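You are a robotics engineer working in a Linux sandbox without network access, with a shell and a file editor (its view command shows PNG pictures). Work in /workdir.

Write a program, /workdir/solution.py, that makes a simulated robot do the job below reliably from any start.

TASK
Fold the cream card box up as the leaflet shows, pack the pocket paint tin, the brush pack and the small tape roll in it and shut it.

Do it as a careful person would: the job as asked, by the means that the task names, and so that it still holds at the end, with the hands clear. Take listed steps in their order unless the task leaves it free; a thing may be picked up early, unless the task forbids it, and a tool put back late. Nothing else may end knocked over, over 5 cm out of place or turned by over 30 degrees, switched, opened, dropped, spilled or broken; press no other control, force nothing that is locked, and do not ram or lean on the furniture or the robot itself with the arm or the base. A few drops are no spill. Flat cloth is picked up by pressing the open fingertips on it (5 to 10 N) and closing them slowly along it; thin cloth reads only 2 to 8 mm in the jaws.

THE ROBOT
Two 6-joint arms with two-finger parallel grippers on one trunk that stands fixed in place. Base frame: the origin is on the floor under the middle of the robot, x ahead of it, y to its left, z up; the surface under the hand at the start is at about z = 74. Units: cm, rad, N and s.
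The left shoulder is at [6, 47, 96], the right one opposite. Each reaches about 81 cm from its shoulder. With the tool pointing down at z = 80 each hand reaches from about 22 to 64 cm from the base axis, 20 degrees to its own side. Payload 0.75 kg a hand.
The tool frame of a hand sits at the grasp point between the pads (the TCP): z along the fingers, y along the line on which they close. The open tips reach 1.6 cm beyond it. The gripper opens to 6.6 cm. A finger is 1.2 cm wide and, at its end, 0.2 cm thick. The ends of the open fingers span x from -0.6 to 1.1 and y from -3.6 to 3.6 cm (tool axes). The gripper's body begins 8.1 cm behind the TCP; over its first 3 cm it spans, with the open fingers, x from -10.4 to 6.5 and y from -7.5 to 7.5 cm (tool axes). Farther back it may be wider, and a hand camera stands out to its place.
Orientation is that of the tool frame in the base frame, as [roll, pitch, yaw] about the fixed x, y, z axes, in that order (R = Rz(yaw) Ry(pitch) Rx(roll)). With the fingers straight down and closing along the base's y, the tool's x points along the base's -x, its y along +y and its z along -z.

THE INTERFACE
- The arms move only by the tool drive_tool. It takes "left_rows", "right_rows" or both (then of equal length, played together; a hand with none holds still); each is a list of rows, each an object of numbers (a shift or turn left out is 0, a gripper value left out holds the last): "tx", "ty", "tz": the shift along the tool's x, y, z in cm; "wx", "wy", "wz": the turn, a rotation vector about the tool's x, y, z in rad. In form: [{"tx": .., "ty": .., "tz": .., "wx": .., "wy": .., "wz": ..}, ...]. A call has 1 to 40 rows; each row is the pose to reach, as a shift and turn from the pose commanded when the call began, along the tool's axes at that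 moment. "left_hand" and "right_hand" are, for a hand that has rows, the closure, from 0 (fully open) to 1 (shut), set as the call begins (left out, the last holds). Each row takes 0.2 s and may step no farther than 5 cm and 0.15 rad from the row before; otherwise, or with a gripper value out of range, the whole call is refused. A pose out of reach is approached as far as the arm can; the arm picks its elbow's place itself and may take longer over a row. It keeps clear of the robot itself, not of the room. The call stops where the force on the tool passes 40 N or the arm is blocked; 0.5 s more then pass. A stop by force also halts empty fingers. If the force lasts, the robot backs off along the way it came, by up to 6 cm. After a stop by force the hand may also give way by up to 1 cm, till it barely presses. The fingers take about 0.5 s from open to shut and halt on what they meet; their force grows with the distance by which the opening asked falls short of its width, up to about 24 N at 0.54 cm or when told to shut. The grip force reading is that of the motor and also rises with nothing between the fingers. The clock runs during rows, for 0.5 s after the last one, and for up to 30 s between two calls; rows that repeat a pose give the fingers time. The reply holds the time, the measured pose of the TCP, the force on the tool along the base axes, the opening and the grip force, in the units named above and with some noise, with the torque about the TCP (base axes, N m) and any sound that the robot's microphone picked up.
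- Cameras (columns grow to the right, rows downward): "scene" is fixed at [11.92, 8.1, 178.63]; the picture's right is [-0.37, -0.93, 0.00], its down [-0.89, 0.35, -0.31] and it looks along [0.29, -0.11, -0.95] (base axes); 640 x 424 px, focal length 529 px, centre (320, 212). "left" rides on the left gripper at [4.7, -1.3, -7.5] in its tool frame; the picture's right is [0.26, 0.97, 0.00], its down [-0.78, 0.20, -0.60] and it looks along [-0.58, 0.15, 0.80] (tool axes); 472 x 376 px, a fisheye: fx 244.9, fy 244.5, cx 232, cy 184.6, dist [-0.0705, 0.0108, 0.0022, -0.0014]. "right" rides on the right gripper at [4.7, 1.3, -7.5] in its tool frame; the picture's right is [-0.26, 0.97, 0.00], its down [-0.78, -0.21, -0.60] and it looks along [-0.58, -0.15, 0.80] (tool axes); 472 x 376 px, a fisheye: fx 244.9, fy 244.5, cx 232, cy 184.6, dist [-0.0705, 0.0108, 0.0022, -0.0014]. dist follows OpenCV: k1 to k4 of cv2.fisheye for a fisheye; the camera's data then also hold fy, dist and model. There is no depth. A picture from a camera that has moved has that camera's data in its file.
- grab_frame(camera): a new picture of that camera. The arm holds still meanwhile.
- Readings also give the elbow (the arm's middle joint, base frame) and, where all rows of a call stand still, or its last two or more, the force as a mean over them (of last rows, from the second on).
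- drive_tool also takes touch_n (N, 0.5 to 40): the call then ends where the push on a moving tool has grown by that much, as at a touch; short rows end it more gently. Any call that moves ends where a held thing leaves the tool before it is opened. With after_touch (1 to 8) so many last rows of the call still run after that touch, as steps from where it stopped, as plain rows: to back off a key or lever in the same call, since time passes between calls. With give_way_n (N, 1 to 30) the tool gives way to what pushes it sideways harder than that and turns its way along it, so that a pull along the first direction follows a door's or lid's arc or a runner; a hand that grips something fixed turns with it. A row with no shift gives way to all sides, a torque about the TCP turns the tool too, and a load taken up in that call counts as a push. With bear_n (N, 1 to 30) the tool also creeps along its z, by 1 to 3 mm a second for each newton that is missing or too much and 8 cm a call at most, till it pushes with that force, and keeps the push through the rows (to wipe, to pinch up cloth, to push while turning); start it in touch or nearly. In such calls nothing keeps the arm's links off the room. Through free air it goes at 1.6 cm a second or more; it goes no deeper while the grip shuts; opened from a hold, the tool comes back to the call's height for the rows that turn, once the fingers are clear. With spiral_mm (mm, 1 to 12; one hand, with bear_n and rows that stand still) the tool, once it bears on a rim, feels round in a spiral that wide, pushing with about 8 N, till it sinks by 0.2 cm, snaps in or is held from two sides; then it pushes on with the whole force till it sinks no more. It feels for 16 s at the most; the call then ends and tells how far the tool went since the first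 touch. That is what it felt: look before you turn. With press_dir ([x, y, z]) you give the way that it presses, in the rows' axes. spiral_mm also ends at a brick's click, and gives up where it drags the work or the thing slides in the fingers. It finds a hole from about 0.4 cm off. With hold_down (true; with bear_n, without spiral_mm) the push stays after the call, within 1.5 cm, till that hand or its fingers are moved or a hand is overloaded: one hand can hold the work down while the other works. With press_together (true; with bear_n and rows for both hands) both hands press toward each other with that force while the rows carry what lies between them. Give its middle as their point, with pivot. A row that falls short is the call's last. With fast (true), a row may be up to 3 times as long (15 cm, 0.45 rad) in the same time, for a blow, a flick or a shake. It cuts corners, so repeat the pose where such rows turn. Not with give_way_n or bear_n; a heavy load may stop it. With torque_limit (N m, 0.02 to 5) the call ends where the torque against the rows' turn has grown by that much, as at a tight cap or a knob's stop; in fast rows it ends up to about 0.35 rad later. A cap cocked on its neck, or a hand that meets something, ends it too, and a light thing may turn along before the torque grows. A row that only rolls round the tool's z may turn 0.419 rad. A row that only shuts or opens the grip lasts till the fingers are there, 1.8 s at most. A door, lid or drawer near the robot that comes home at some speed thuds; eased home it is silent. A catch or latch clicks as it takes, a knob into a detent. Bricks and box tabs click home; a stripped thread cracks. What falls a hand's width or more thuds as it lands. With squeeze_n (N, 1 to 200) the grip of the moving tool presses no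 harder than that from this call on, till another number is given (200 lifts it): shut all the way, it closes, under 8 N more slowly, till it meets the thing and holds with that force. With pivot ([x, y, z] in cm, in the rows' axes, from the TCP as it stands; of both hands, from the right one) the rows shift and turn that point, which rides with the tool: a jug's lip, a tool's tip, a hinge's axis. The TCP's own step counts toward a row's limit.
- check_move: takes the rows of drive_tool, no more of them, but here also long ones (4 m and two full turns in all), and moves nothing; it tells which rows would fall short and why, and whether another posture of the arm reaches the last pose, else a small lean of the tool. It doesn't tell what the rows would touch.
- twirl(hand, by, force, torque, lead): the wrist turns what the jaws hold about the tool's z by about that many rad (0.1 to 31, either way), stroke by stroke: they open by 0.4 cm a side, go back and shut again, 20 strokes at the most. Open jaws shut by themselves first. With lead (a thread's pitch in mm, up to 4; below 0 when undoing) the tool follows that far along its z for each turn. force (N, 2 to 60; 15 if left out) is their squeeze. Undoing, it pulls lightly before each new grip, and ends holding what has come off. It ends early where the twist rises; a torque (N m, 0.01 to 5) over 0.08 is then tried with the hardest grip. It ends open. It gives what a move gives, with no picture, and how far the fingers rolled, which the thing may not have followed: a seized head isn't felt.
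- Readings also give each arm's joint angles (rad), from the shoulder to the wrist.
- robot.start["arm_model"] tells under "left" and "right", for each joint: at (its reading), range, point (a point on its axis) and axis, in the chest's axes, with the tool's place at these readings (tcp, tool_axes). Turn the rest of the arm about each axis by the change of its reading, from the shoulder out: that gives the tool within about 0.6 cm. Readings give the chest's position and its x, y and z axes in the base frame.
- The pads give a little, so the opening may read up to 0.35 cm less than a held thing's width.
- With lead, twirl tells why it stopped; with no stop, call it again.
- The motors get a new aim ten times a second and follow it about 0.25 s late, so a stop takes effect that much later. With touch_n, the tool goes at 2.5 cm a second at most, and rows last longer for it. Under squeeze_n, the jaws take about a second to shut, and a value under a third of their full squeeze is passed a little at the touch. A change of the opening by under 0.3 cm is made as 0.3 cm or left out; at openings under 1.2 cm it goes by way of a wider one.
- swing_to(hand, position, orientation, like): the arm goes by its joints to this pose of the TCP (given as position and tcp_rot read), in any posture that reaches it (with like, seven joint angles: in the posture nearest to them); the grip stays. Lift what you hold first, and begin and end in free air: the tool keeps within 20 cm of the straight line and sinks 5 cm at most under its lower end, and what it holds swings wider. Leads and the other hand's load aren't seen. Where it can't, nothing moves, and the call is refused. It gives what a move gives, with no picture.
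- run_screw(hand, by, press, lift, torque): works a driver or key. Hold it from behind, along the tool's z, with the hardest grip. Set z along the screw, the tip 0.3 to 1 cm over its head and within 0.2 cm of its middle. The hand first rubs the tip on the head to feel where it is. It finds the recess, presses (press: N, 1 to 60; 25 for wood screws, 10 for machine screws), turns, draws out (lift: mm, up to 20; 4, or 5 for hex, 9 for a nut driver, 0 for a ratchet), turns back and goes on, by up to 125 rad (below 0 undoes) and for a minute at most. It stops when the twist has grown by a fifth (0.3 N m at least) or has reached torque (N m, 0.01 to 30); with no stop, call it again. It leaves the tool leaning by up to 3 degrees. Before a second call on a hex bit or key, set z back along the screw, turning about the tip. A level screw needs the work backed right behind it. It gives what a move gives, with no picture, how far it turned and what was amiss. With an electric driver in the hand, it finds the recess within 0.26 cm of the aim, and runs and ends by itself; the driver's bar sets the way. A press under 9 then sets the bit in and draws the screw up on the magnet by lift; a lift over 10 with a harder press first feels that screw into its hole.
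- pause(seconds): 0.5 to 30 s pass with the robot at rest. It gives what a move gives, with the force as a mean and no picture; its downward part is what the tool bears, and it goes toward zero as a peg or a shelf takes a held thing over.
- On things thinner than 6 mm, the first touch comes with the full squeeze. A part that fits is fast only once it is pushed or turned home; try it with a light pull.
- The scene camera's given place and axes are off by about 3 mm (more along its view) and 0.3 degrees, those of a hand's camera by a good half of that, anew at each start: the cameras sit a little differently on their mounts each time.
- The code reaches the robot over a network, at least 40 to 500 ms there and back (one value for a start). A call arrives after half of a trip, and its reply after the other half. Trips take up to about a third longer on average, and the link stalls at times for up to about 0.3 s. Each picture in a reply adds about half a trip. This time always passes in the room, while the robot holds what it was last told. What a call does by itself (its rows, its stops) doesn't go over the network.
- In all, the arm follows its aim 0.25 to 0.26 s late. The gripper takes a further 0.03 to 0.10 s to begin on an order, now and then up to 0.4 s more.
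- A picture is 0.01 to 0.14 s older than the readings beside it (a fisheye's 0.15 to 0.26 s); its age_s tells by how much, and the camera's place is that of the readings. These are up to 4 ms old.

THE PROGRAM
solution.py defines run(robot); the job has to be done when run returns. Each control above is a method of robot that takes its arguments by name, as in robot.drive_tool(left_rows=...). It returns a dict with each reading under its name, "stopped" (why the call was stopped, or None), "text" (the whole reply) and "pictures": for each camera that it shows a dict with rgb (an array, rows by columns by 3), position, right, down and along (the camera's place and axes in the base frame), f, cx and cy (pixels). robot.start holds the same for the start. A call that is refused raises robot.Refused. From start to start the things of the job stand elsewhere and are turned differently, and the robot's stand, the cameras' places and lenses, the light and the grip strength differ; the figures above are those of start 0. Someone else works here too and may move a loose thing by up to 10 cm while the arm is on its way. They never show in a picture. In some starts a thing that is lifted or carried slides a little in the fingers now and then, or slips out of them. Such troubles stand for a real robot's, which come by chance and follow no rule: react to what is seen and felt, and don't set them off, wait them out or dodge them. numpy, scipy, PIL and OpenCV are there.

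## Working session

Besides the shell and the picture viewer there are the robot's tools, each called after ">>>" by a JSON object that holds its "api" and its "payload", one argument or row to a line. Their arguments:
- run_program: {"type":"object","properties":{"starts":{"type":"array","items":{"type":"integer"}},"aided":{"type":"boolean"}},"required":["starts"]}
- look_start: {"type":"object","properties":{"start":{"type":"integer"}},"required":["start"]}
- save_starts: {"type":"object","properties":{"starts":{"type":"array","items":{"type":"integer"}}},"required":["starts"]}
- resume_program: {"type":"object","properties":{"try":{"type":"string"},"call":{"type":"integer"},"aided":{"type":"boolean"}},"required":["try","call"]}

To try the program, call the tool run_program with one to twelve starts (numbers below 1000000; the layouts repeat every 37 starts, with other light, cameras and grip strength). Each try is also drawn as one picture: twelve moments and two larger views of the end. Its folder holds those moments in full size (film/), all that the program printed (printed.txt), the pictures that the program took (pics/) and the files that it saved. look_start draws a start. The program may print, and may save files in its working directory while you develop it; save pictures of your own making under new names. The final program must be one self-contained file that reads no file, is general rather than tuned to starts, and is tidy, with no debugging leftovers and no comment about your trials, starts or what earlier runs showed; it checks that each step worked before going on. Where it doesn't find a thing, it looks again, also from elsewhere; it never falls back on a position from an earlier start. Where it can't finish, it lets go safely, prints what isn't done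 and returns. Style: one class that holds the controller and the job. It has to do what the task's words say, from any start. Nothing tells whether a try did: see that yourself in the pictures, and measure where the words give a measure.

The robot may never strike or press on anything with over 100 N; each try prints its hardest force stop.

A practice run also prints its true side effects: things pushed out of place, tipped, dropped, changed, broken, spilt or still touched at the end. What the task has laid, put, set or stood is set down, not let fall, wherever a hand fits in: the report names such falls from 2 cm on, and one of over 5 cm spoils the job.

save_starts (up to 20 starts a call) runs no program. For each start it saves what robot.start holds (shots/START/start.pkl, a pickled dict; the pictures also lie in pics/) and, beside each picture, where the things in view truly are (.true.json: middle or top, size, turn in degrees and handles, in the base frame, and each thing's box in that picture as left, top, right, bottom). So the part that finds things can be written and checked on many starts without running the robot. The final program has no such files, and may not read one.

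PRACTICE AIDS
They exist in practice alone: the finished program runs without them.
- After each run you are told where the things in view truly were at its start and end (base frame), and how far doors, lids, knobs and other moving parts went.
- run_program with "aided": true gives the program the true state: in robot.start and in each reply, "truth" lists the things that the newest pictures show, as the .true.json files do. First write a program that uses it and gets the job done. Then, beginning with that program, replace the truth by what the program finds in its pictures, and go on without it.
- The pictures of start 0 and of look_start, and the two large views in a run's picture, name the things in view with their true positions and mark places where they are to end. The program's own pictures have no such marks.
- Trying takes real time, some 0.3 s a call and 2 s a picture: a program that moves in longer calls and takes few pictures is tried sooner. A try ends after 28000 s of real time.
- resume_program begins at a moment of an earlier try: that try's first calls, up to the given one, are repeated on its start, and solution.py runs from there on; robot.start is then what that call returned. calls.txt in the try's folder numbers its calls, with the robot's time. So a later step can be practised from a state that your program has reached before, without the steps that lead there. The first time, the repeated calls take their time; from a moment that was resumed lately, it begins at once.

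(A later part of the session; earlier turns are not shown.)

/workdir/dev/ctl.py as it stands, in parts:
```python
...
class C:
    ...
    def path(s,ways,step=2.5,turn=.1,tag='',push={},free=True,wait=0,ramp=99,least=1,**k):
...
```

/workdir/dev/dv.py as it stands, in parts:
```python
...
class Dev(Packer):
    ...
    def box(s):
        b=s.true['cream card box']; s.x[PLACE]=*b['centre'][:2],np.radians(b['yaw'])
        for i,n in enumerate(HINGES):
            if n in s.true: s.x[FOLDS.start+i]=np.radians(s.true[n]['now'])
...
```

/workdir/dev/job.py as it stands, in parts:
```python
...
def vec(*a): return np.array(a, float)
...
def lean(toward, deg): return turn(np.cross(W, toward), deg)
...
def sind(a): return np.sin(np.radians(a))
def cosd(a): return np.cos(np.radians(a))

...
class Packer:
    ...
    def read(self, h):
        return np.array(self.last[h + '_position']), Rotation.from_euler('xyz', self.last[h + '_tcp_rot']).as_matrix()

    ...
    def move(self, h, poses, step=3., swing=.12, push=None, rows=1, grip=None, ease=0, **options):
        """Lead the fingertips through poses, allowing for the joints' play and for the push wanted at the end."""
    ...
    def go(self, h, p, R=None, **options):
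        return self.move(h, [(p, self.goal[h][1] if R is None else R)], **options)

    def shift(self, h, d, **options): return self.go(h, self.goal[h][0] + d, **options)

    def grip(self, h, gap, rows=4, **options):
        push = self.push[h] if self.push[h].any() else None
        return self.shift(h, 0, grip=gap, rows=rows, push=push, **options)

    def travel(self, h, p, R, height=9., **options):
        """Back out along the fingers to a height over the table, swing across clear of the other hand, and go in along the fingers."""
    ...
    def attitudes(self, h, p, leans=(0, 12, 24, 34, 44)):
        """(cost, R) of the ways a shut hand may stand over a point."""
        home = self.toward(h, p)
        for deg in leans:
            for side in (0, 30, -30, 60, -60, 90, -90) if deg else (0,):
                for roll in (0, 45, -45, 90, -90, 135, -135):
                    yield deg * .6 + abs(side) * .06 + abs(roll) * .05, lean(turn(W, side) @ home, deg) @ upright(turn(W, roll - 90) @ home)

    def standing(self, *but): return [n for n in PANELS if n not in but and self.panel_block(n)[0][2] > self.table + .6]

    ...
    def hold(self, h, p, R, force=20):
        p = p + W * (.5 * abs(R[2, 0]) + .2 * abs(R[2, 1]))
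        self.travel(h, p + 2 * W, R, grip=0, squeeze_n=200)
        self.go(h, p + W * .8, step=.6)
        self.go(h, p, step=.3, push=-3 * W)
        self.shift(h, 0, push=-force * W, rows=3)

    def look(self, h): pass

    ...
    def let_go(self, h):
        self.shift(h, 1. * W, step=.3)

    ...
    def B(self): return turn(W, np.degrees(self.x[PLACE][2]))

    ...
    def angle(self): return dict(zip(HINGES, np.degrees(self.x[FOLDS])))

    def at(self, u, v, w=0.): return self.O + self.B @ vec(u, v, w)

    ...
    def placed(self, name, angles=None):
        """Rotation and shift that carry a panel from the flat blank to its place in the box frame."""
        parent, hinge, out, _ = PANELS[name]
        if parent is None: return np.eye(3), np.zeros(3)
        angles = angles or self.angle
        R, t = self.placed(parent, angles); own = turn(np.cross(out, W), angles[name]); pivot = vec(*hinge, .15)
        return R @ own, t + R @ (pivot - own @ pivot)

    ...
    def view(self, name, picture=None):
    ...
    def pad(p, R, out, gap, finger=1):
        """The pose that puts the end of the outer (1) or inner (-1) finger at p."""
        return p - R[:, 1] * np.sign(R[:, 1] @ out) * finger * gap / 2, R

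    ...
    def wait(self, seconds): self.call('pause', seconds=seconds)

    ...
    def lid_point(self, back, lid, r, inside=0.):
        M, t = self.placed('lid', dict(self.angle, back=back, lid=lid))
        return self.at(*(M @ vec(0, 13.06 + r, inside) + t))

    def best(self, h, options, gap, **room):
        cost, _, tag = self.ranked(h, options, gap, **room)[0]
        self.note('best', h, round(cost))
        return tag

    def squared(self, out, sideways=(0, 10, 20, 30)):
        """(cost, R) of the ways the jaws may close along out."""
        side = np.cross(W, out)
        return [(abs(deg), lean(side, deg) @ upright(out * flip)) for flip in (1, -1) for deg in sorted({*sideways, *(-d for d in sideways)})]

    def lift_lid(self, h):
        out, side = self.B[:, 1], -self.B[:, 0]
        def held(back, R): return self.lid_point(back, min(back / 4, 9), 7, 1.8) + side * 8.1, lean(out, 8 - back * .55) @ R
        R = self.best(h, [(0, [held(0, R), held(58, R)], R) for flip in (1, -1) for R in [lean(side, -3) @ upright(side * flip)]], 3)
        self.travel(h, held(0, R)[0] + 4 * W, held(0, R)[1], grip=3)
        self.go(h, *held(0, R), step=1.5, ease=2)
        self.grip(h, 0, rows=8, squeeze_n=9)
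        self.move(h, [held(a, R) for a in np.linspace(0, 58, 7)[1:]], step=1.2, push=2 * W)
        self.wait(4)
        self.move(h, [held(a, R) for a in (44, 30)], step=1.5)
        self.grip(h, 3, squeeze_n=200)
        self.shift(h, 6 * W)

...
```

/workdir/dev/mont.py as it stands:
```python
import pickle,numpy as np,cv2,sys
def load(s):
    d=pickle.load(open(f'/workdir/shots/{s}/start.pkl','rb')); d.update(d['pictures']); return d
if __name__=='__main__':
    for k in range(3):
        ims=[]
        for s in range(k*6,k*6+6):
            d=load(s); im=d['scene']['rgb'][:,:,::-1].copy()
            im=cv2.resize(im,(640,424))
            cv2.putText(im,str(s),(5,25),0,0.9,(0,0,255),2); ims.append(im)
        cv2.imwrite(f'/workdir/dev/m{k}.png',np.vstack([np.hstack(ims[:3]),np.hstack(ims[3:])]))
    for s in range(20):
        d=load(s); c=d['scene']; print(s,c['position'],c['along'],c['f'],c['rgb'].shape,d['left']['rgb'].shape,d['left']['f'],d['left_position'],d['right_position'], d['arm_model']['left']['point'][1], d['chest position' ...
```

```bash
cd /workdir
python3 - <<'E'
s=open('dev/job.py').read()
i=s.index("    def lift_lid(self, h):")
s=s[:i]+'''    def flap_point(self, back, lid, flap, r, inside=0.):
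        M, t = self.placed('flap', dict(self.angle, back=back, lid=lid, flap=flap))
        return self.at(*(M @ vec(0, 28.4 + r, inside) + t))

    def lift_lid(self, h, to=52):
        out, flap = self.B[:, 1], self.angle['flap']
        def held(back, R):
            lid, bend = min(back / 4, 9), flap + 6 - back * .35
            return self.flap_point(back, lid, bend, 2.2, .15), lean(out, 90 - back - lid - bend) @ R
        R = self.best(h, [(c, [held(0, R), held(to, R)], R) for c, R in self.squared(out, (0,))], 3)
        p, S = held(0, R)
        self.travel(h, p - 4 * S[:, 2], S, grip=3)
        self.go(h, p, step=1.5, ease=2)
        self.grip(h, 0, rows=8, squeeze_n=9)
        self.move(h, [held(a, R) for a in np.linspace(0, to, 7)[1:]], step=1.2, push=2 * W)
        self.wait(4)
        self.move(h, [held(a, R) for a in (38, 24)], step=1.5)
        self.grip(h, 4, squeeze_n=200)
        self.shift(h, -6 * self.goal[h][1][:, 2])

    def raise_lid(self, h='left', other='right'):
        out = self.B[:, 1]
        def behind(back, lid, r):
            slope = max(back + lid, 78)
            return self.lid_point(back, lid, 15.3) - (out * cosd(slope) + W * sind(slope)) * (15.3 - r) + out * .2
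        rest = self.at(0, -6.9, 4.75)
        S = self.best(other, [(c, [(rest, lean(out, -40) @ R)], lean(out, -40) @ R) for c, R in self.squared(out)], 0)
        self.travel(other, rest + 2 * W, S, grip=0)
        self.go(other, rest + .5 * W, step=.6); self.go(other, rest, step=.3, push=-14 * W)
        self.lift_lid(h); self.look(h)
        R = self.best(h, [(c, [(p, lean(out, 42) @ R) for p in (self.at(0, 30, 1.5), behind(88, 12, 12), self.at(0, 4, 5))], lean(out, 42) @ R) for c, R in self.squared(out)], 0)
        self.travel(h, self.at(0, 33, 3), R, grip=0)
        def lead(*marks, **options): self.move(h, [(p + W * max(0, self.table + .6 - p[2]), R) for p in (behind(*m) for m in marks)], **options)
        self.go(h, self.at(0, 31, .8))
        for m in ((10, 0, 12), (24, 0, 11), (36, 7, 11), (50, 10, 11), (64, 12, 11.5), (78, 12, 12.3), (88, 12, 8), (90, 20, 5), (90, 35, 4)): lead(m, step=1.2)
        lead((90, 45, 4), (90, 55, 4), step=.4, push=-3 * out - 3 * W)
        self.let_go(other); self.shift(other, -5 * out + W)
        lead((90, 68, 4), step=.3, push=-2 * out - 4 * W)

    def tuck(self, h='right', other='left'):
        out = self.B[:, 1]
        def straddle(lid, flap, R, gap=None):
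            a, b = self.lid_point(88, lid, 12.6), self.flap_point(88, lid, flap, 2.4)
            d = a - b
            return (a + b) / 2, lean(out, -np.degrees(np.arctan2(d[2], d @ out))) @ R, np.linalg.norm(d)
        R = self.best(h, [(c, [straddle(a, 108, R) for a in (60, 80)], R) for c, R in self.squared(out, (0,))], 4)
        self.look(h)
        lid = self.angle['lid'] + self.angle['back'] - 88
        p, S, g = straddle(lid, 60, R)
        self.travel(h, p - 4 * S[:, 2], S, grip=5, height=16)
        self.go(h, p, step=1, ease=2)
        self.view('scene')
        for a, f in ((max(lid, 66), 80), (max(lid, 68), 108), (73, 108), (77, 108), (81, 108)):
            p, S, g = straddle(a, f, R)
            self.go(h, p, S, grip=g, rows=5, step=.4)
        self.view(h)
        for a, deg, g in ((82, 12, g), (84, 0, 6), (88, 0, 6), (93, 0, 6)):
            S = lean(out, -deg) @ R
            self.move(h, [self.pad(self.lid_point(89, a, 12.6), S, out, g)], grip=g, rows=4, step=.4, push=-(a - 80) * W)
        self.wait(2)
        self.shift(other, 5 * W + 5 * out)
        self.shift(h, 1.5 * W, step=.3); self.shift(h, 8 * W); self.wait(5)
'''
open('dev/job.py','w').write(s)
E
cat > solution.py <<E
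import sys,time; sys.path.insert(0,'/workdir/dev')
from dv import *
def run(robot):
    c=Dev(robot,(37,375)); c.box()
    out=c.B[:,1]
    p=c.at(0,2,.3); R=c.best('right',[(k,[(p,R)],R) for k,R in c.attitudes('right',p)],0,panels=c.standing())
    c.hold('right',p,R)
    R=c.best('left',[(k,[(c.at(0,28,3),R)],R) for k,R in c.squared(out,(0,))],0)
    c.travel('left',c.flap_point(0,0,125,3.3),R,grip=0)
    c.move('left',[(c.flap_point(0,0,a,3.1,.5),R) for a in (100,80,60,45,33)],step=.6); c.wait(4)
    c.shift('left',6*W); c.let_go('right'); c.box()
    c.raise_lid(); c.tuck(); c.wait(20); c.view('scene')
E
```

```text
(no output)
```

>>> {"api": "resume_program", "payload": {
  "try": "037_start13",
  "call": 375,
  "aided": true
}}

```text
start 13: the program ran to its end; ended at 1234 s after 56 calls; force stops 0; side effects: none; picture: runs/040_start13/film.png
truly, at the start (base frame, cm): cream card box middle [39.9, 2.0, 74.1], turned 0.0 degrees; pocket paint tin middle [62.4, -29.0, 74.8], turned -166.0 degrees; cream card box inside top [39.9, 2.2, 74.3], turned 0.0 degrees; brush pack middle [41.8, -26.2, 74.8], turned 32.0 degrees; small tape roll middle [28.0, -22.1, 74.9], turned 157.0 degrees; cream card box left side middle [28.8, 2.1, 74.1], turned to 0.0 degrees (shut 90.0, open 0.0); cream card box front wall middle [39.9, -8.6, 74.1], turned to -0.0 degrees (shut 90.0, open 0.0); cream card box back wall middle [39.9, 12.7, 74.1], turned to -0.0 degrees (shut 90.0, open 0.0); cream card box left front ear middle [28.8, -8.7, 74.1], turned to -0.0 degrees (shut 90.0, open 0.0); cream card box left back ear middle [28.8, 12.7, 74.1], turned to 0.0 degrees (shut 90.0, open 0.0); cream card box wall top middle [39.9, -11.4, 74.1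], turned to -0.0 degrees (shut 90.0, open 0.0); cream card box right side middle [51.0, 2.0, 74.1], turned to 0.0 degrees (shut 90.0, open 0.0); cream card box inner wall middle [39.9, -14.1, 74.1], turned to 0.0 degrees (shut 90.0, open 0.0); cream card box right front ear middle [51.0, -8.7, 74.1], turned to -0.0 degrees (shut 90.0, open 0.0); cream card box right back ear middle [51.0, 12.6, 74.1], turned to 0.0 degrees (shut 90.0, open 0.0); cream card box lid middle [40.0, 22.8, 74.1], turned to 0.0 degrees (shut 90.0, open 0.0)
truly, at the end (base frame, cm): cream card box middle [37.6, -11.0, 74.2], turned 0.0 degrees; pocket paint tin middle [62.4, -29.0, 74.8], turned -166.0 degrees; cream card box inside top [37.6, -10.8, 74.3], turned 0.0 degrees; brush pack middle [41.8, -26.2, 74.8], turned 32.0 degrees; small tape roll middle [28.0, -22.1, 74.9], turned 157.0 degrees; cream card box back wall middle [37.6, -2.7, 76.6], turned to 87.4 degrees (shut 90.0, open 0.0); cream card box wall top middle [37.6, -18.8, 79.0], turned to 91.4 degrees (shut 90.0, open 0.0); cream card box lid flap middle [37.6, -18.0, 77.3], turned to 88.0 degrees (shut 90.0, open 0.0); cream card box lid middle [37.6, -10.3, 79.2], turned to 91.4 degrees (shut 90.0, open 0.0); cream card box left back ear middle [31.7, -3.2, 76.6], turned to 90.1 degrees (shut 90.0, open 0.0); cream card box inner wall middle [37.6, -18.5, 76.6], turned to 87.8 degrees (shut 90.0, open 0.0); cream card box front wall middle [37.6, -19.2, 76.6], turned to 89.4 degrees (shut 90.0, open 0.0); cream card box right lid wing middle [45.7, -10.6, 77.3], turned to 91.9 degrees (shut 90.0, open 0.0); cream card box right side middle [46.3, -11.0, 76.6], turned to 89.6 degrees (shut 90.0, open 0.0); cream card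 box left lid wing middle [29.4, -10.7, 77.3], turned to 91.3 degrees (shut 90.0, open 0.0); cream card box left side middle [28.9, -11.0, 76.6], turned to 89.6 degrees (shut 90.0, open 0.0)
truly, parts that move: cream card box left side turns from 90 (shut) to 0 (open) degrees: 0 at the start, 0 to 89.6 on the way, 89.6 at the end; cream card box front wall turns from 90 (shut) to 0 (open) degrees: -0 at the start, -0 to 90.5 on the way, 89.4 at the end; cream card box back wall turns from 90 (shut) to 0 (open) degrees: -0 at the start, -0 to 90.9 on the way, 87.4 at the end; cream card box left front ear turns from 90 (shut) to 0 (open) degrees: -0 at the start, -0 to 89.6 on the way, 89.6 at the end; cream card box left back ear turns from 90 (shut) to 0 (open) degrees: 0 at the start, 0 to 99.6 on the way, 90.1 at the end; cream card box wall top turns from 90 (shut) to 0 (open) degrees: -0 at the start, -0 to 92.8 on the way, 91.4 at the end; cream card box right side turns from 90 (shut) to 0 (open) degrees: 0 at the start, 0 to 89.6 on the way, 89.6 at the end; cream card box inner wall turns from 90 (shut) to 0 (open) degrees: 0 at the start, 0 to 88.8 on the way, 87.8 at the end
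```

```bash
cd /workdir/dev; ./lg 70 170
```

```text
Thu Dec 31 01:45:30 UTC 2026
/workdir/runs/040_start13
    best right 0
#376  r -0.2,2.2,2.5 e-0.2,0.2,0.2 F-0,1,3 g0.0 | 
#377  r 0.1,2.1,1.5 e0.1,0.1,0.4 F-3,-4,3 g0.0 | 
#379  r 0.0,2.0,0.3 e0.0,0.0,-0.0 F3,5,23 g0.0 | 
    best left 0
#380  l -0.1,26.8,3.0 e-0.1,0.2,0.1 F1,-2,2 g0.0 | 
#381  l -0.2,30.7,2.4 e-0.2,-0.1,0.3 F2,-3,5 g0.0 | F=89.5 flap=40.7
#382 wait | flap=37.9
#383  l 0.1,30.9,8.2 e0.1,0.1,0.1 F-1,1,-6 g0.0 | flap=64.2
#384  r -0.1,2.0,1.7 e-0.1,0.0,0.4 F4,4,-5 g0.0 | flap=64.5 B=38.2,-9.6,0.1/0/0
    best right 0
#385  r 0.3,-7.0,7.2 e0.3,-0.1,0.5 F-4,-4,3 g0.0 | 
#386  r 0.5,-6.9,5.9 e0.5,0.0,0.6 F-1,-1,4 g0.0 | 
#387  r 0.2,-7.0,5.0 e0.2,-0.1,0.2 F1,-2,19 g0.0 | fr=90.5 rim=90.5 B=38.2,-9.6,0.0/0/0
    best left 48
#388  l 0.0,32.7,12.3 e0.0,2.3,6.3 F2,0,4 g3.0 | rim=92.2 in=88.3 B=38.3,-9.6,0.0/1/0
#389  l 0.1,30.6,6.2 e0.1,0.1,0.2 F-6,4,2 g3.0 | nb=91.0
#390  l -0.1,29.3,2.3 e-0.1,0.2,0.1 F-5,4,3 g3.0 | 
#391  l 0.1,29.1,2.4 e0.1,0.0,0.1 F-8,4,2 g0.2 | flap=69.9 B=38.3,-9.6,0.0/0/0
#392  l 0.3,17.8,19.4 e0.3,0.1,-0.0 F-10,16,-3 g0.2 | fr=90.2 rim=92.4 F=89.6 in=88.1 lid=13.1 flap=53.8 B=38.4,-9.6,0.1/0/0
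#393 wait | fr=90.4 lid=12.3 flap=53.7
#394  l 0.3,25.9,12.2 e0.3,0.0,0.2 F9,-9,-2 g0.2 | fr=90.2 rim=92.7 in=87.8 lid=1.8 flap=63.7
#395  l 0.1,25.9,12.1 e0.1,0.0,0.1 F8,-8,-2 g4.0 | lid=-0.6 flap=64.7 B=38.3,-9.6,0.0/0/0
#396  l 0.2,25.6,18.0 e0.2,0.0,0.0 F0,0,-5 g4.0 | 
    best left 0
#397  l -0.3,33.2,3.0 e-0.3,0.2,-0.0 F-5,3,4 g0.0 | fr=90.3 rim=92.8
#398  l -0.4,31.5,1.0 e-0.4,0.5,0.2 F-4,3,4 g0.0 | fr=90.4
#399  l -0.4,28.1,0.5 e-0.4,0.5,-0.1 F-5,3,4 g0.0 | 
#400  l -0.2,26.4,4.0 e-0.2,0.4,0.0 F-1,3,-6 g0.0 | flap=65.6
#401  l 0.1,23.1,9.3 e0.1,0.3,0.2 F-1,1,-5 g0.0 | bk=35.5 lid=4.0 flap=66.6 B=38.3,-9.6,0.1/0/0
#402  l 0.1,18.8,13.0 e0.1,0.4,0.1 F-0,1,-6 g0.0 | bk=48.5 lid=8.2
#403  l 0.0,13.9,15.4 e0.0,0.4,-0.2 F-6,7,0 g0.0 | fr=90.5 bk=62.9 lid=10.0
#404  l 0.2,9.8,17.1 e0.2,0.3,-0.1 F-7,8,-0 g0.0 | bk=78.1 in=87.7 lid=9.8
#405  l 0.2,7.7,12.9 e0.2,0.4,-0.1 F-5,8,2 g0.0 | fr=90.4 bk=87.4 lid=9.1 B=38.4,-9.6,0.1/0/0
#406  l 0.5,7.2,10.1 e0.5,0.4,0.3 F-1,4,4 g0.0 | fr=90.5 bk=90.6 lid=11.9
#407  l 0.4,6.8,8.3 e0.4,0.7,-0.1 F-6,11,5 g0.0 | bk=90.8 nb=97.0 lid=22.8
#408  l 0.5,5.7,7.4 e0.5,0.5,-0.1 F-3,8,6 g0.0 | bk=90.9 nb=99.6 lid=47.7 B=38.4,-9.6,0.0/0/0
#409  r 0.1,-7.0,6.1 e0.2,-0.1,0.4 F-1,-0,-5 g0.0 | fr=89.4 nb=99.5 rim=91.4 lid=48.8 B=38.0,-10.0,0.0/1/0
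#410  r 0.1,-11.8,7.2 e0.2,0.1,0.4 F7,4,-4 g0.0 | nb=99.4 lid=48.2 B=38.0,-10.1,0.0/1/0
#411  l -0.1,4.8,6.7 e-0.1,0.1,0.0 F-3,7,7 g0.0 | bk=90.8 nb=98.3 fb=101.0 lid=61.0 B=37.9,-10.2,0.0/1/0
    best right 0
#412  r -0.3,-4.9,15.3 e-0.3,0.1,0.2 F-1,0,3 g5.0 | bk=90.7 nb=95.3 in=87.8 lid=63.8
#413  r -0.0,-4.9,11.5 e-0.0,0.1,0.3 F1,3,4 g5.0 | bk=90.6 nb=93.9 lid=64.8
#414  pic scene | lid=65.0
#415  r -0.0,-4.8,10.8 e-0.0,0.1,0.4 F8,8,-2 g4.2 | nb=92.5 lid=66.1 flap=68.3
#416  r 0.1,-4.8,10.1 e0.1,-0.2,0.5 F8,2,-1 g3.3 | bk=88.8 nb=91.1 lid=72.0 flap=99.4 B=38.1,-10.1,0.0/1/0
#417  r 0.1,-4.9,8.8 e0.1,0.0,0.3 F2,-0,4 g3.3 | bk=87.0 nb=91.0 lid=77.9 flap=95.1 B=38.0,-9.9,0.0/1/0
#418  r 0.1,-5.2,7.8 e0.1,-0.0,0.3 F3,2,3 g3.3 | bk=86.8 lid=79.1 flap=92.4 B=38.0,-9.8,0.0/1/0
#419  r -0.0,-5.3,7.0 e-0.0,-0.0,0.4 F1,1,3 g3.3 | bk=87.0 lid=80.7 flap=92.7 B=38.0,-9.7,0.0/1/0
#420  pic right | nf=89.6
#421  r -0.1,-5.8,6.9 e-0.1,-0.0,0.1 F-7,-5,2 g3.3 | bk=87.6 lid=83.5 B=38.0,-9.9,0.0/1/0
#422  r -0.2,-7.3,6.7 e-0.1,-0.1,-0.1 F-7,-7,2 g6.0 | bk=89.0 nb=90.9 lid=84.4 flap=93.5 B=38.0,-10.6,0.0/1/0
#423  r -0.4,-7.7,5.3 e-0.4,-0.3,-0.6 F1,1,5 g6.0 | bk=90.5 lid=89.5 flap=90.8 B=37.7,-10.8,0.0/0/0
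#424  r -0.5,-7.7,4.7 e-0.5,-0.3,-0.1 F-0,0,17 g6.0 | bk=88.9 nb=90.2 lid=93.6 flap=86.4 B=37.6,-10.9,0.0/0/0
#425 wait | bk=88.5 nb=89.6 lid=94.1 flap=85.9
#426  l 0.8,10.6,11.8 e0.2,0.3,0.2 F6,-9,-4 g0.0 | bk=88.3 nb=89.5 lid=94.2 flap=85.8
#427  r -0.0,-7.3,6.5 e0.0,0.1,0.3 F-1,-1,-5 g6.0 | bk=87.4 nb=90.1 lid=91.4 flap=88.0 B=37.6,-11.0,0.1/0/0
#428  r -0.0,-7.4,14.6 e0.0,-0.0,0.3 F-0,-1,-5 g6.0 | 
#429 wait | 
#430 wait | 
#431  pic scene | 
```

View /workdir/runs/040_start13/film.png

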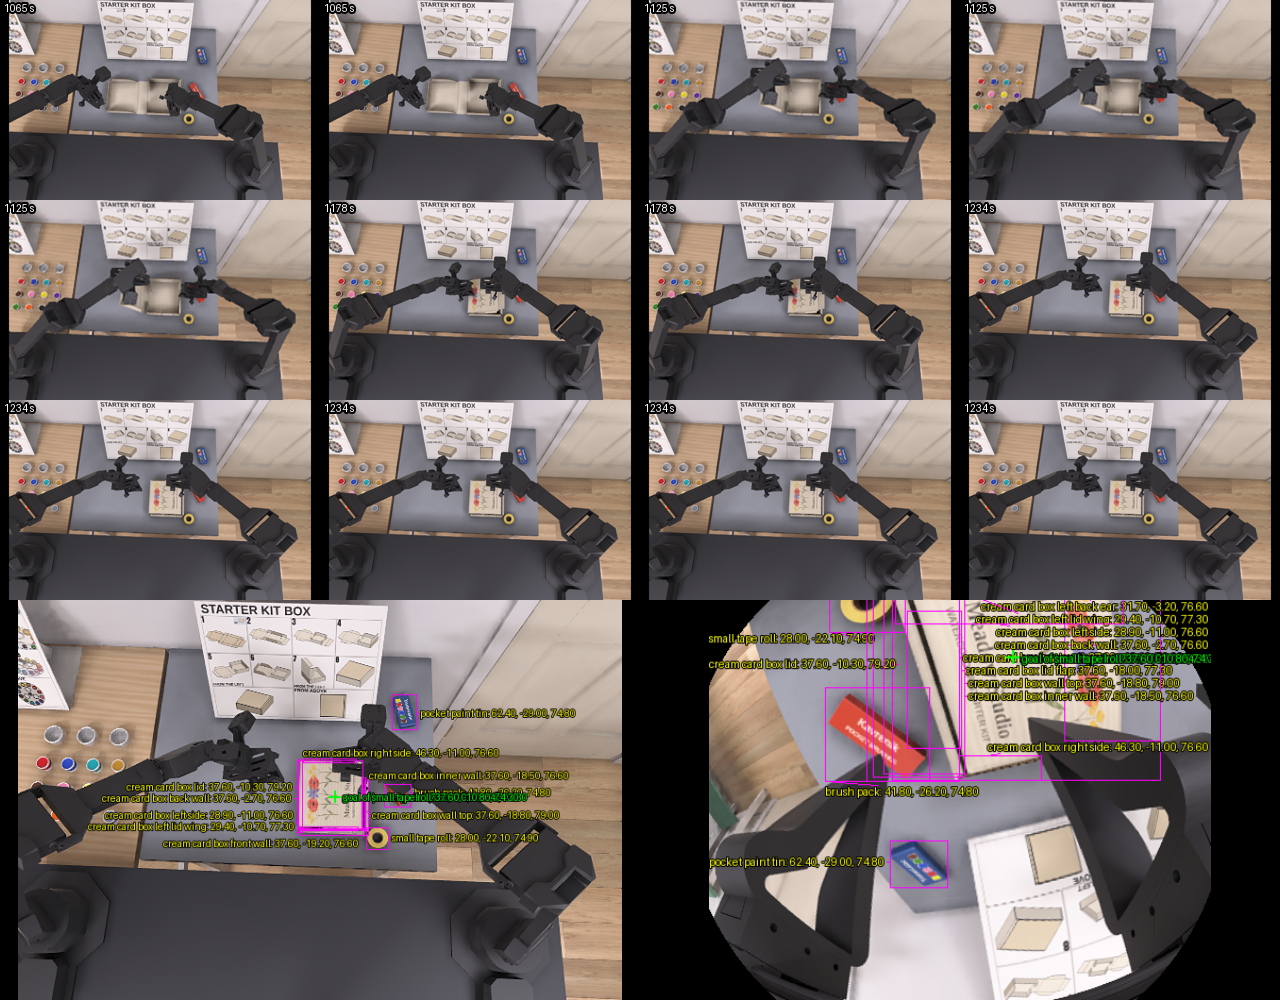

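```bash
cd /workdir
cp dev/job.py dev/job_v2.py; cat dev/tab.py | head -40; cat runs/022_start13/solution.py; cat runs/030_start13/solution.py; cat dev/fake.py
```

```text
from cam import *
from lib import *
for s in range(20):
    t=truth(s); b=t['cream card box']; O=A(*b['centre']); B=Rz(b['yaw'])
    m=f"{s:2d} c{O[:2]} yaw{b['yaw']:4.0f} |"
    for n in ['pocket paint tin','brush pack','small tape roll']:
        if n in t: p=A(*t[n]['centre']); m+=f" {p[:2].round().astype(int)}{t[n]['yaw']%180:4.0f} b{(B.T@(p-O))[:2].round().astype(int)} |"
        else: m+=' none |'
    print(m, [k for k in t if k not in ('pocket paint tin','brush pack','small tape roll') and 'moves' not in t[k] and 'box' not in k and k!='inside'])
import sys,time; sys.path.insert(0,'/workdir/dev')
from dv import *
def run(robot):
    c=Dev(robot,(21,177)); c.box()
    h,o,u,R=c.raise_front(); c.note('ROLL'); c.roll_in(h,u,R); c.let_go(o)
    c.park('left'); c.park('right'); c.view('scene')
import sys,time; sys.path.insert(0,'/workdir/dev')
from dv import *
def run(robot):
    c=Dev(robot,(29,231)); c.box(); c.digits=1; h='right'; o='left'
    c.grip(h,0,squeeze_n=3,rows=8); c.box()
    p=c.at(6,-7.65,5.2)
    c.go(o,p+.5*W,step=.2)
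    for f in (5,10,15):
        c.go(o,p,push=-f*W,rows=5)
    c.wait(2); c.view(o)
    c.grip(h,1.25,rows=8)
    c.wait(2)
    c.go(o,p,push=-20*W,rows=5)
    c.wait(2)
    c.grip(h,0,squeeze_n=6,rows=8)
    c.grip(h,0,squeeze_n=12,rows=8)
    c.grip(h,0,squeeze_n=200,rows=8)
    c.grip(h,3)
    c.go(o,p+3*W,step=.6)
    c.view(h)
"""kinematic stand-in for the robot, to catch errors and time the planner"""
from dv import *
from mont import load
from cam import truth
import time
class Fake:
    def __init__(s,st):
        s.start=load(st); s.start['truth']=[t|{'name':t['name']} for t in truth(st).values()]
        s.p={h:(np.array(s.start[h+'_position']),Rotation.from_euler('xyz',s.start[h+'_tcp_rot']).as_matrix()) for h in HANDS}; s.t=0
    def drive_tool(s,**a):
        r={'stopped':None,'text':'t:'}
        for h in HANDS:
            if h+'_rows' in a:
                w=a[h+'_rows'][-1]; p,R=s.p[h]; s.p[h]=p,R=p+R@[w['tx'],w['ty'],w['tz']],R@exp_rot([w['wx'],w['wy'],w['wz']]); s.t+=.5+.2*len(a[h+'_rows'])
                r[h+'_position']=p; r[h+'_force']=[0,0,0]; r[h+'_tcp_rot']=Rotation.from_matrix(R).as_euler('xyz')
                if h+'_hand' in a: r[h+'_finger_gap']=6.6*(1-a[h+'_hand'])
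        return r
    def pause(s,seconds): s.t+=seconds; return {'text':'t:','stopped':None}
```

```bash
cd /workdir/dev; python3 tab.py 2>&1 | cut -c1-150; cat runs 2>/dev/null; cat ../runs/022_start13/log.txt | tail -24 | cut -c1-160; for r in 023 024 025 026 027 028 029; do echo == $r; sed -n 3,30p ../runs/${r}_start13/solution.py | head -3; done
```

```text
 0 c[36.5  7.1] yaw -17 | [ 58 -17]  77 b[ 28 -17] | [ 38 -21] 130 b[ 10 -26] | [ 28 -18]   4 b[  0 -27] | []
 1 c[36.8 12.5] yaw   7 | [ 35 -21]  71 b[ -6 -33] | [ 48 -20]  43 b[  8 -34] | [ 50 -10] 159 b[ 10 -24] | []
 2 c[38.2 12.1] yaw  18 | [ 53 -14]  55 b[  6 -30] | [ 40 -17]  59 b[ -7 -28] | [ 28 -18] 139 b[-19 -25] | []
 3 c[38.8 17.7] yaw  36 | [ 64 -14] 178 b[  2 -41] | [34 -6] 169 b[-18 -16] | [ 34 -15]  36 b[-23 -24] | []
 4 c[44.3  5.4] yaw  -7 | [ 63 -18] 123 b[ 22 -21] | [ 42 -20] 140 b[  1 -25] | [ 27 -16] 123 b[-14 -23] | []
 5 c[45.4 14.1] yaw  25 | [ 53 -10] 112 b[ -3 -25] | [35 -9]  17 b[-19 -17] | [ 31 -17] 177 b[-26 -22] | []
 6 c[44.6  6.9] yaw -19 | [ 61 -18]   4 b[ 23 -18] | [ 49 -20] 131 b[ 13 -24] | [ 36 -17]  62 b[  0 -25] | []
 7 c[40.8 24.9] yaw -16 | [53 -8]  91 b[ 21 -28] | [34  1]  22 b[  0 -25] | [38 -9] 159 b[  7 -33] | []
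 8 c[38.8  5.5] yaw  32 | [ 49 -17]  48 b[ -3 -24] | [ 26 -20]  92 b[-24 -15] | [ 34 -21] 145 b[-18 -20] | []
 9 c[45.7 14.8] yaw  -4 | [ 56 -13]  56 b[ 12 -27] | [ 47 -13]  86 b[  3 -28] | [ 35 -14] 178 b[ -9 -30] | []
10 c[44.5 18.7] yaw  -6 | [60 -8] 149 b[ 18 -25] | [50 -9]  98 b[  8 -27] | [ 62 -18] 123 b[ 21 -35] | []
11 c[44.7 10.7] yaw   8 | [ 57 -14] 134 b[  8 -26] | [ 40 -15] 128 b[ -8 -25] | [ 31 -21] 178 b[-18 -30] | []
12 c[38.9 -4.8] yaw  17 | [ 41 -30] 145 b[ -6 -24] | [ 54 -30]  89 b[  8 -28] | [ 29 -28]  75 b[-16 -19] | []
13 c[39.9  2. ] yaw   0 | [ 62 -29]  14 b[ 22 -31] | [ 42 -26]  32 b[  2 -28] | [ 28 -22] 157 b[-12 -24] | []
14 c[37.8 10.7] yaw  -7 | [ 36 -15]  60 b[  2 -26] | [ 50 -14]  90 b[ 15 -23] | [ 57 -19]  65 b[ 23 -27] | []
15 c[43.4 24.2] yaw  -7 | [38 -8]  92 b[ -2 -32] | [57 -3] 112 b[ 16 -25] | [ 31 -18] 144 b[ -7 -43] | []
16 c[35.1  8.8] yaw  13 | [ 52 -22]  89 b[  9 -34] | [ 44 -19]  75 b[  2 -29] | [ 30 -18] 120 b[-10 -25] | []
17 c[39.6 13.9] yaw   3 | [ 58 -20] 169 b[ 16 -35] | [ 45 -19]  64 b[  4 -33] | [ 35 -15]  64 b[ -6 -28] | []
18 c[41.6  3.2] yaw   8 | [ 67 -26]  71 b[ 21 -33] | [ 59 -20] 101 b[ 14 -25] | [ 39 -22]  12 b[ -6 -25] | []
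19 c[44.6  8.3] yaw  -7 | [ 57 -24]  21 b[ 16 -31] | [ 42 -25] 158 b[  1 -34] | [ 47 -16]   6 b[  6 -24] | []
#194  pic right | nf=115
#195  r 0.1,-10.6,7.4 e0.0,0.1,0.4 F9,10,-2 g3.3 | fr=54 nf=79 rim=22 F=77 in=16 ff=87
#196  r 0.1,-12.5,10.7 e-0.1,0.2,0.7 F8,8,-3 g3.3 | 
    ROLL
#197  r 0.1,-16.4,7.3 e0.1,0.3,0.7 F2,2,3 g6.6 | 
#198  r 0.2,-8.4,5.4 e0.2,-0.2,1.1 F-14,-17,15 g6.5 | fr=92 nf=98 rim=23 F=78 in=55 ff=95 B=40.3,2.8,0.0/5/0
#199  pic right | rim=24 in=56
#200  r 0.4,-6.8,5.2 e0.3,-0.2,0.7 F-9,-11,5 g4.0 | N=80 nf=100 rim=37 F=81 in=51 ff=99
#201  pic right | N=81
#202  r 0.8,-6.2,5.1 e0.7,0.3,2.0 F-12,-16,16 g3.9 | nf=98 rim=30 in=66 ff=98
#203  r 1.0,-6.3,3.5 e0.8,0.4,2.2 F-9,-14,17 g3.8 | N=83 fr=91 nf=92 rim=29 F=83 in=95 ff=92
#204  pic right | rim=30 in=97
#205  r 1.0,-6.7,3.2 e0.9,0.4,1.9 F9,8,5 g2.9 | N=85 rim=33 F=85 in=104 B=40.3,2.9,0.0/5/0
#206  r 1.0,-7.1,3.2 e0.9,0.3,1.9 F3,-1,5 g2.2 | N=86 fr=89 nf=90 rim=38 F=86 in=111 ff=90
#207  r 0.9,-7.4,3.1 e0.8,0.4,1.8 F7,5,2 g1.5 | N=87 fr=90 rim=42 F=87 in=120
#208  pic right | in=121
#209  r 0.9,-7.7,3.0 e0.8,0.1,1.7 F5,-1,11 g0.9 | N=88 fr=91 rim=55 F=88 in=123 B=40.3,2.8,0.0/5/0
#210  pic right | rim=56 in=122
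#211  r 0.2,-7.5,2.3 e0.2,0.3,1.0 F2,3,4 g3.0 | fr=89 rim=44 F=87 in=111
#212  r -0.1,-7.5,8.5 e-0.2,0.3,0.2 F-1,-2,-6 g3.0 | N=80 fr=54 nf=80 rim=28 F=77 in=71 ff=87
#213  l 0.1,10.2,1.4 e-0.1,0.1,0.1 F-2,1,-6 g0.0 | B=40.2,2.8,0.1/5/0
#214  l -6.1,27.7,16.3 e-0.3,0.1,0.3 F6,-5,-1 g0.0 | 
#215  r -10.6,-26.0,16.4 e-0.0,0.2,0.4 F8,5,-2 g3.0 | 
#216  pic scene | 
== 023
def run(robot):
    c=Dev(robot,(22,208)); c.box(); h='right'
    c.goal[h]=c.tip(h)[0],upright(c.B[:,1]*np.sign(c.goal[h][1][:,1]@c.B[:,1]))
== 024
def run(robot):
    c=Dev(robot,(22,196)); c.box(); h='right'
    c.roll_in(h,0,c.goal[h][1]); c.view(h)
== 025
def run(robot):
    c=Dev(robot,(22,196)); c.box(); h='right'
    c.roll_in(h,0,c.goal[h][1]); c.view(h)
== 026
def run(robot):
    c=Dev(robot,(22,208)); c.box(); h='right'; o='left'
    R=c.goal[h][1]
== 027
def run(robot):
    c=Dev(robot,(26,213)); c.box(); c.digits=1; h='right'; o='left'
    p=c.goal[o][0]-.3*W
== 028
def run(robot):
    c=Dev(robot,(27,219)); c.box(); c.digits=1; h='right'; o='left'
    p=c.goal[o][0]
== 029
def run(robot):
    c=Dev(robot,(28,223)); c.box(); c.digits=1; h='right'; o='left'
    c.shift(o,3*W,step=.6)
```

```bash
cd /workdir/dev; python3 - <<E
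import cv2,numpy as np
ims=[]
for s in range(20):
    im=cv2.imread(f'../shots/{s}/pics/000_scene.png')[0:330,40:520]
    im=cv2.resize(im,(384,264),interpolation=cv2.INTER_AREA); cv2.putText(im,str(s),(3,255),0,.8,(0,255,255),2); ims.append(im)
cv2.imwrite('a.png',np.vstack([np.hstack(ims[i:i+5]) for i in range(0,20,5)]))
E
```

```text
(no output)
```

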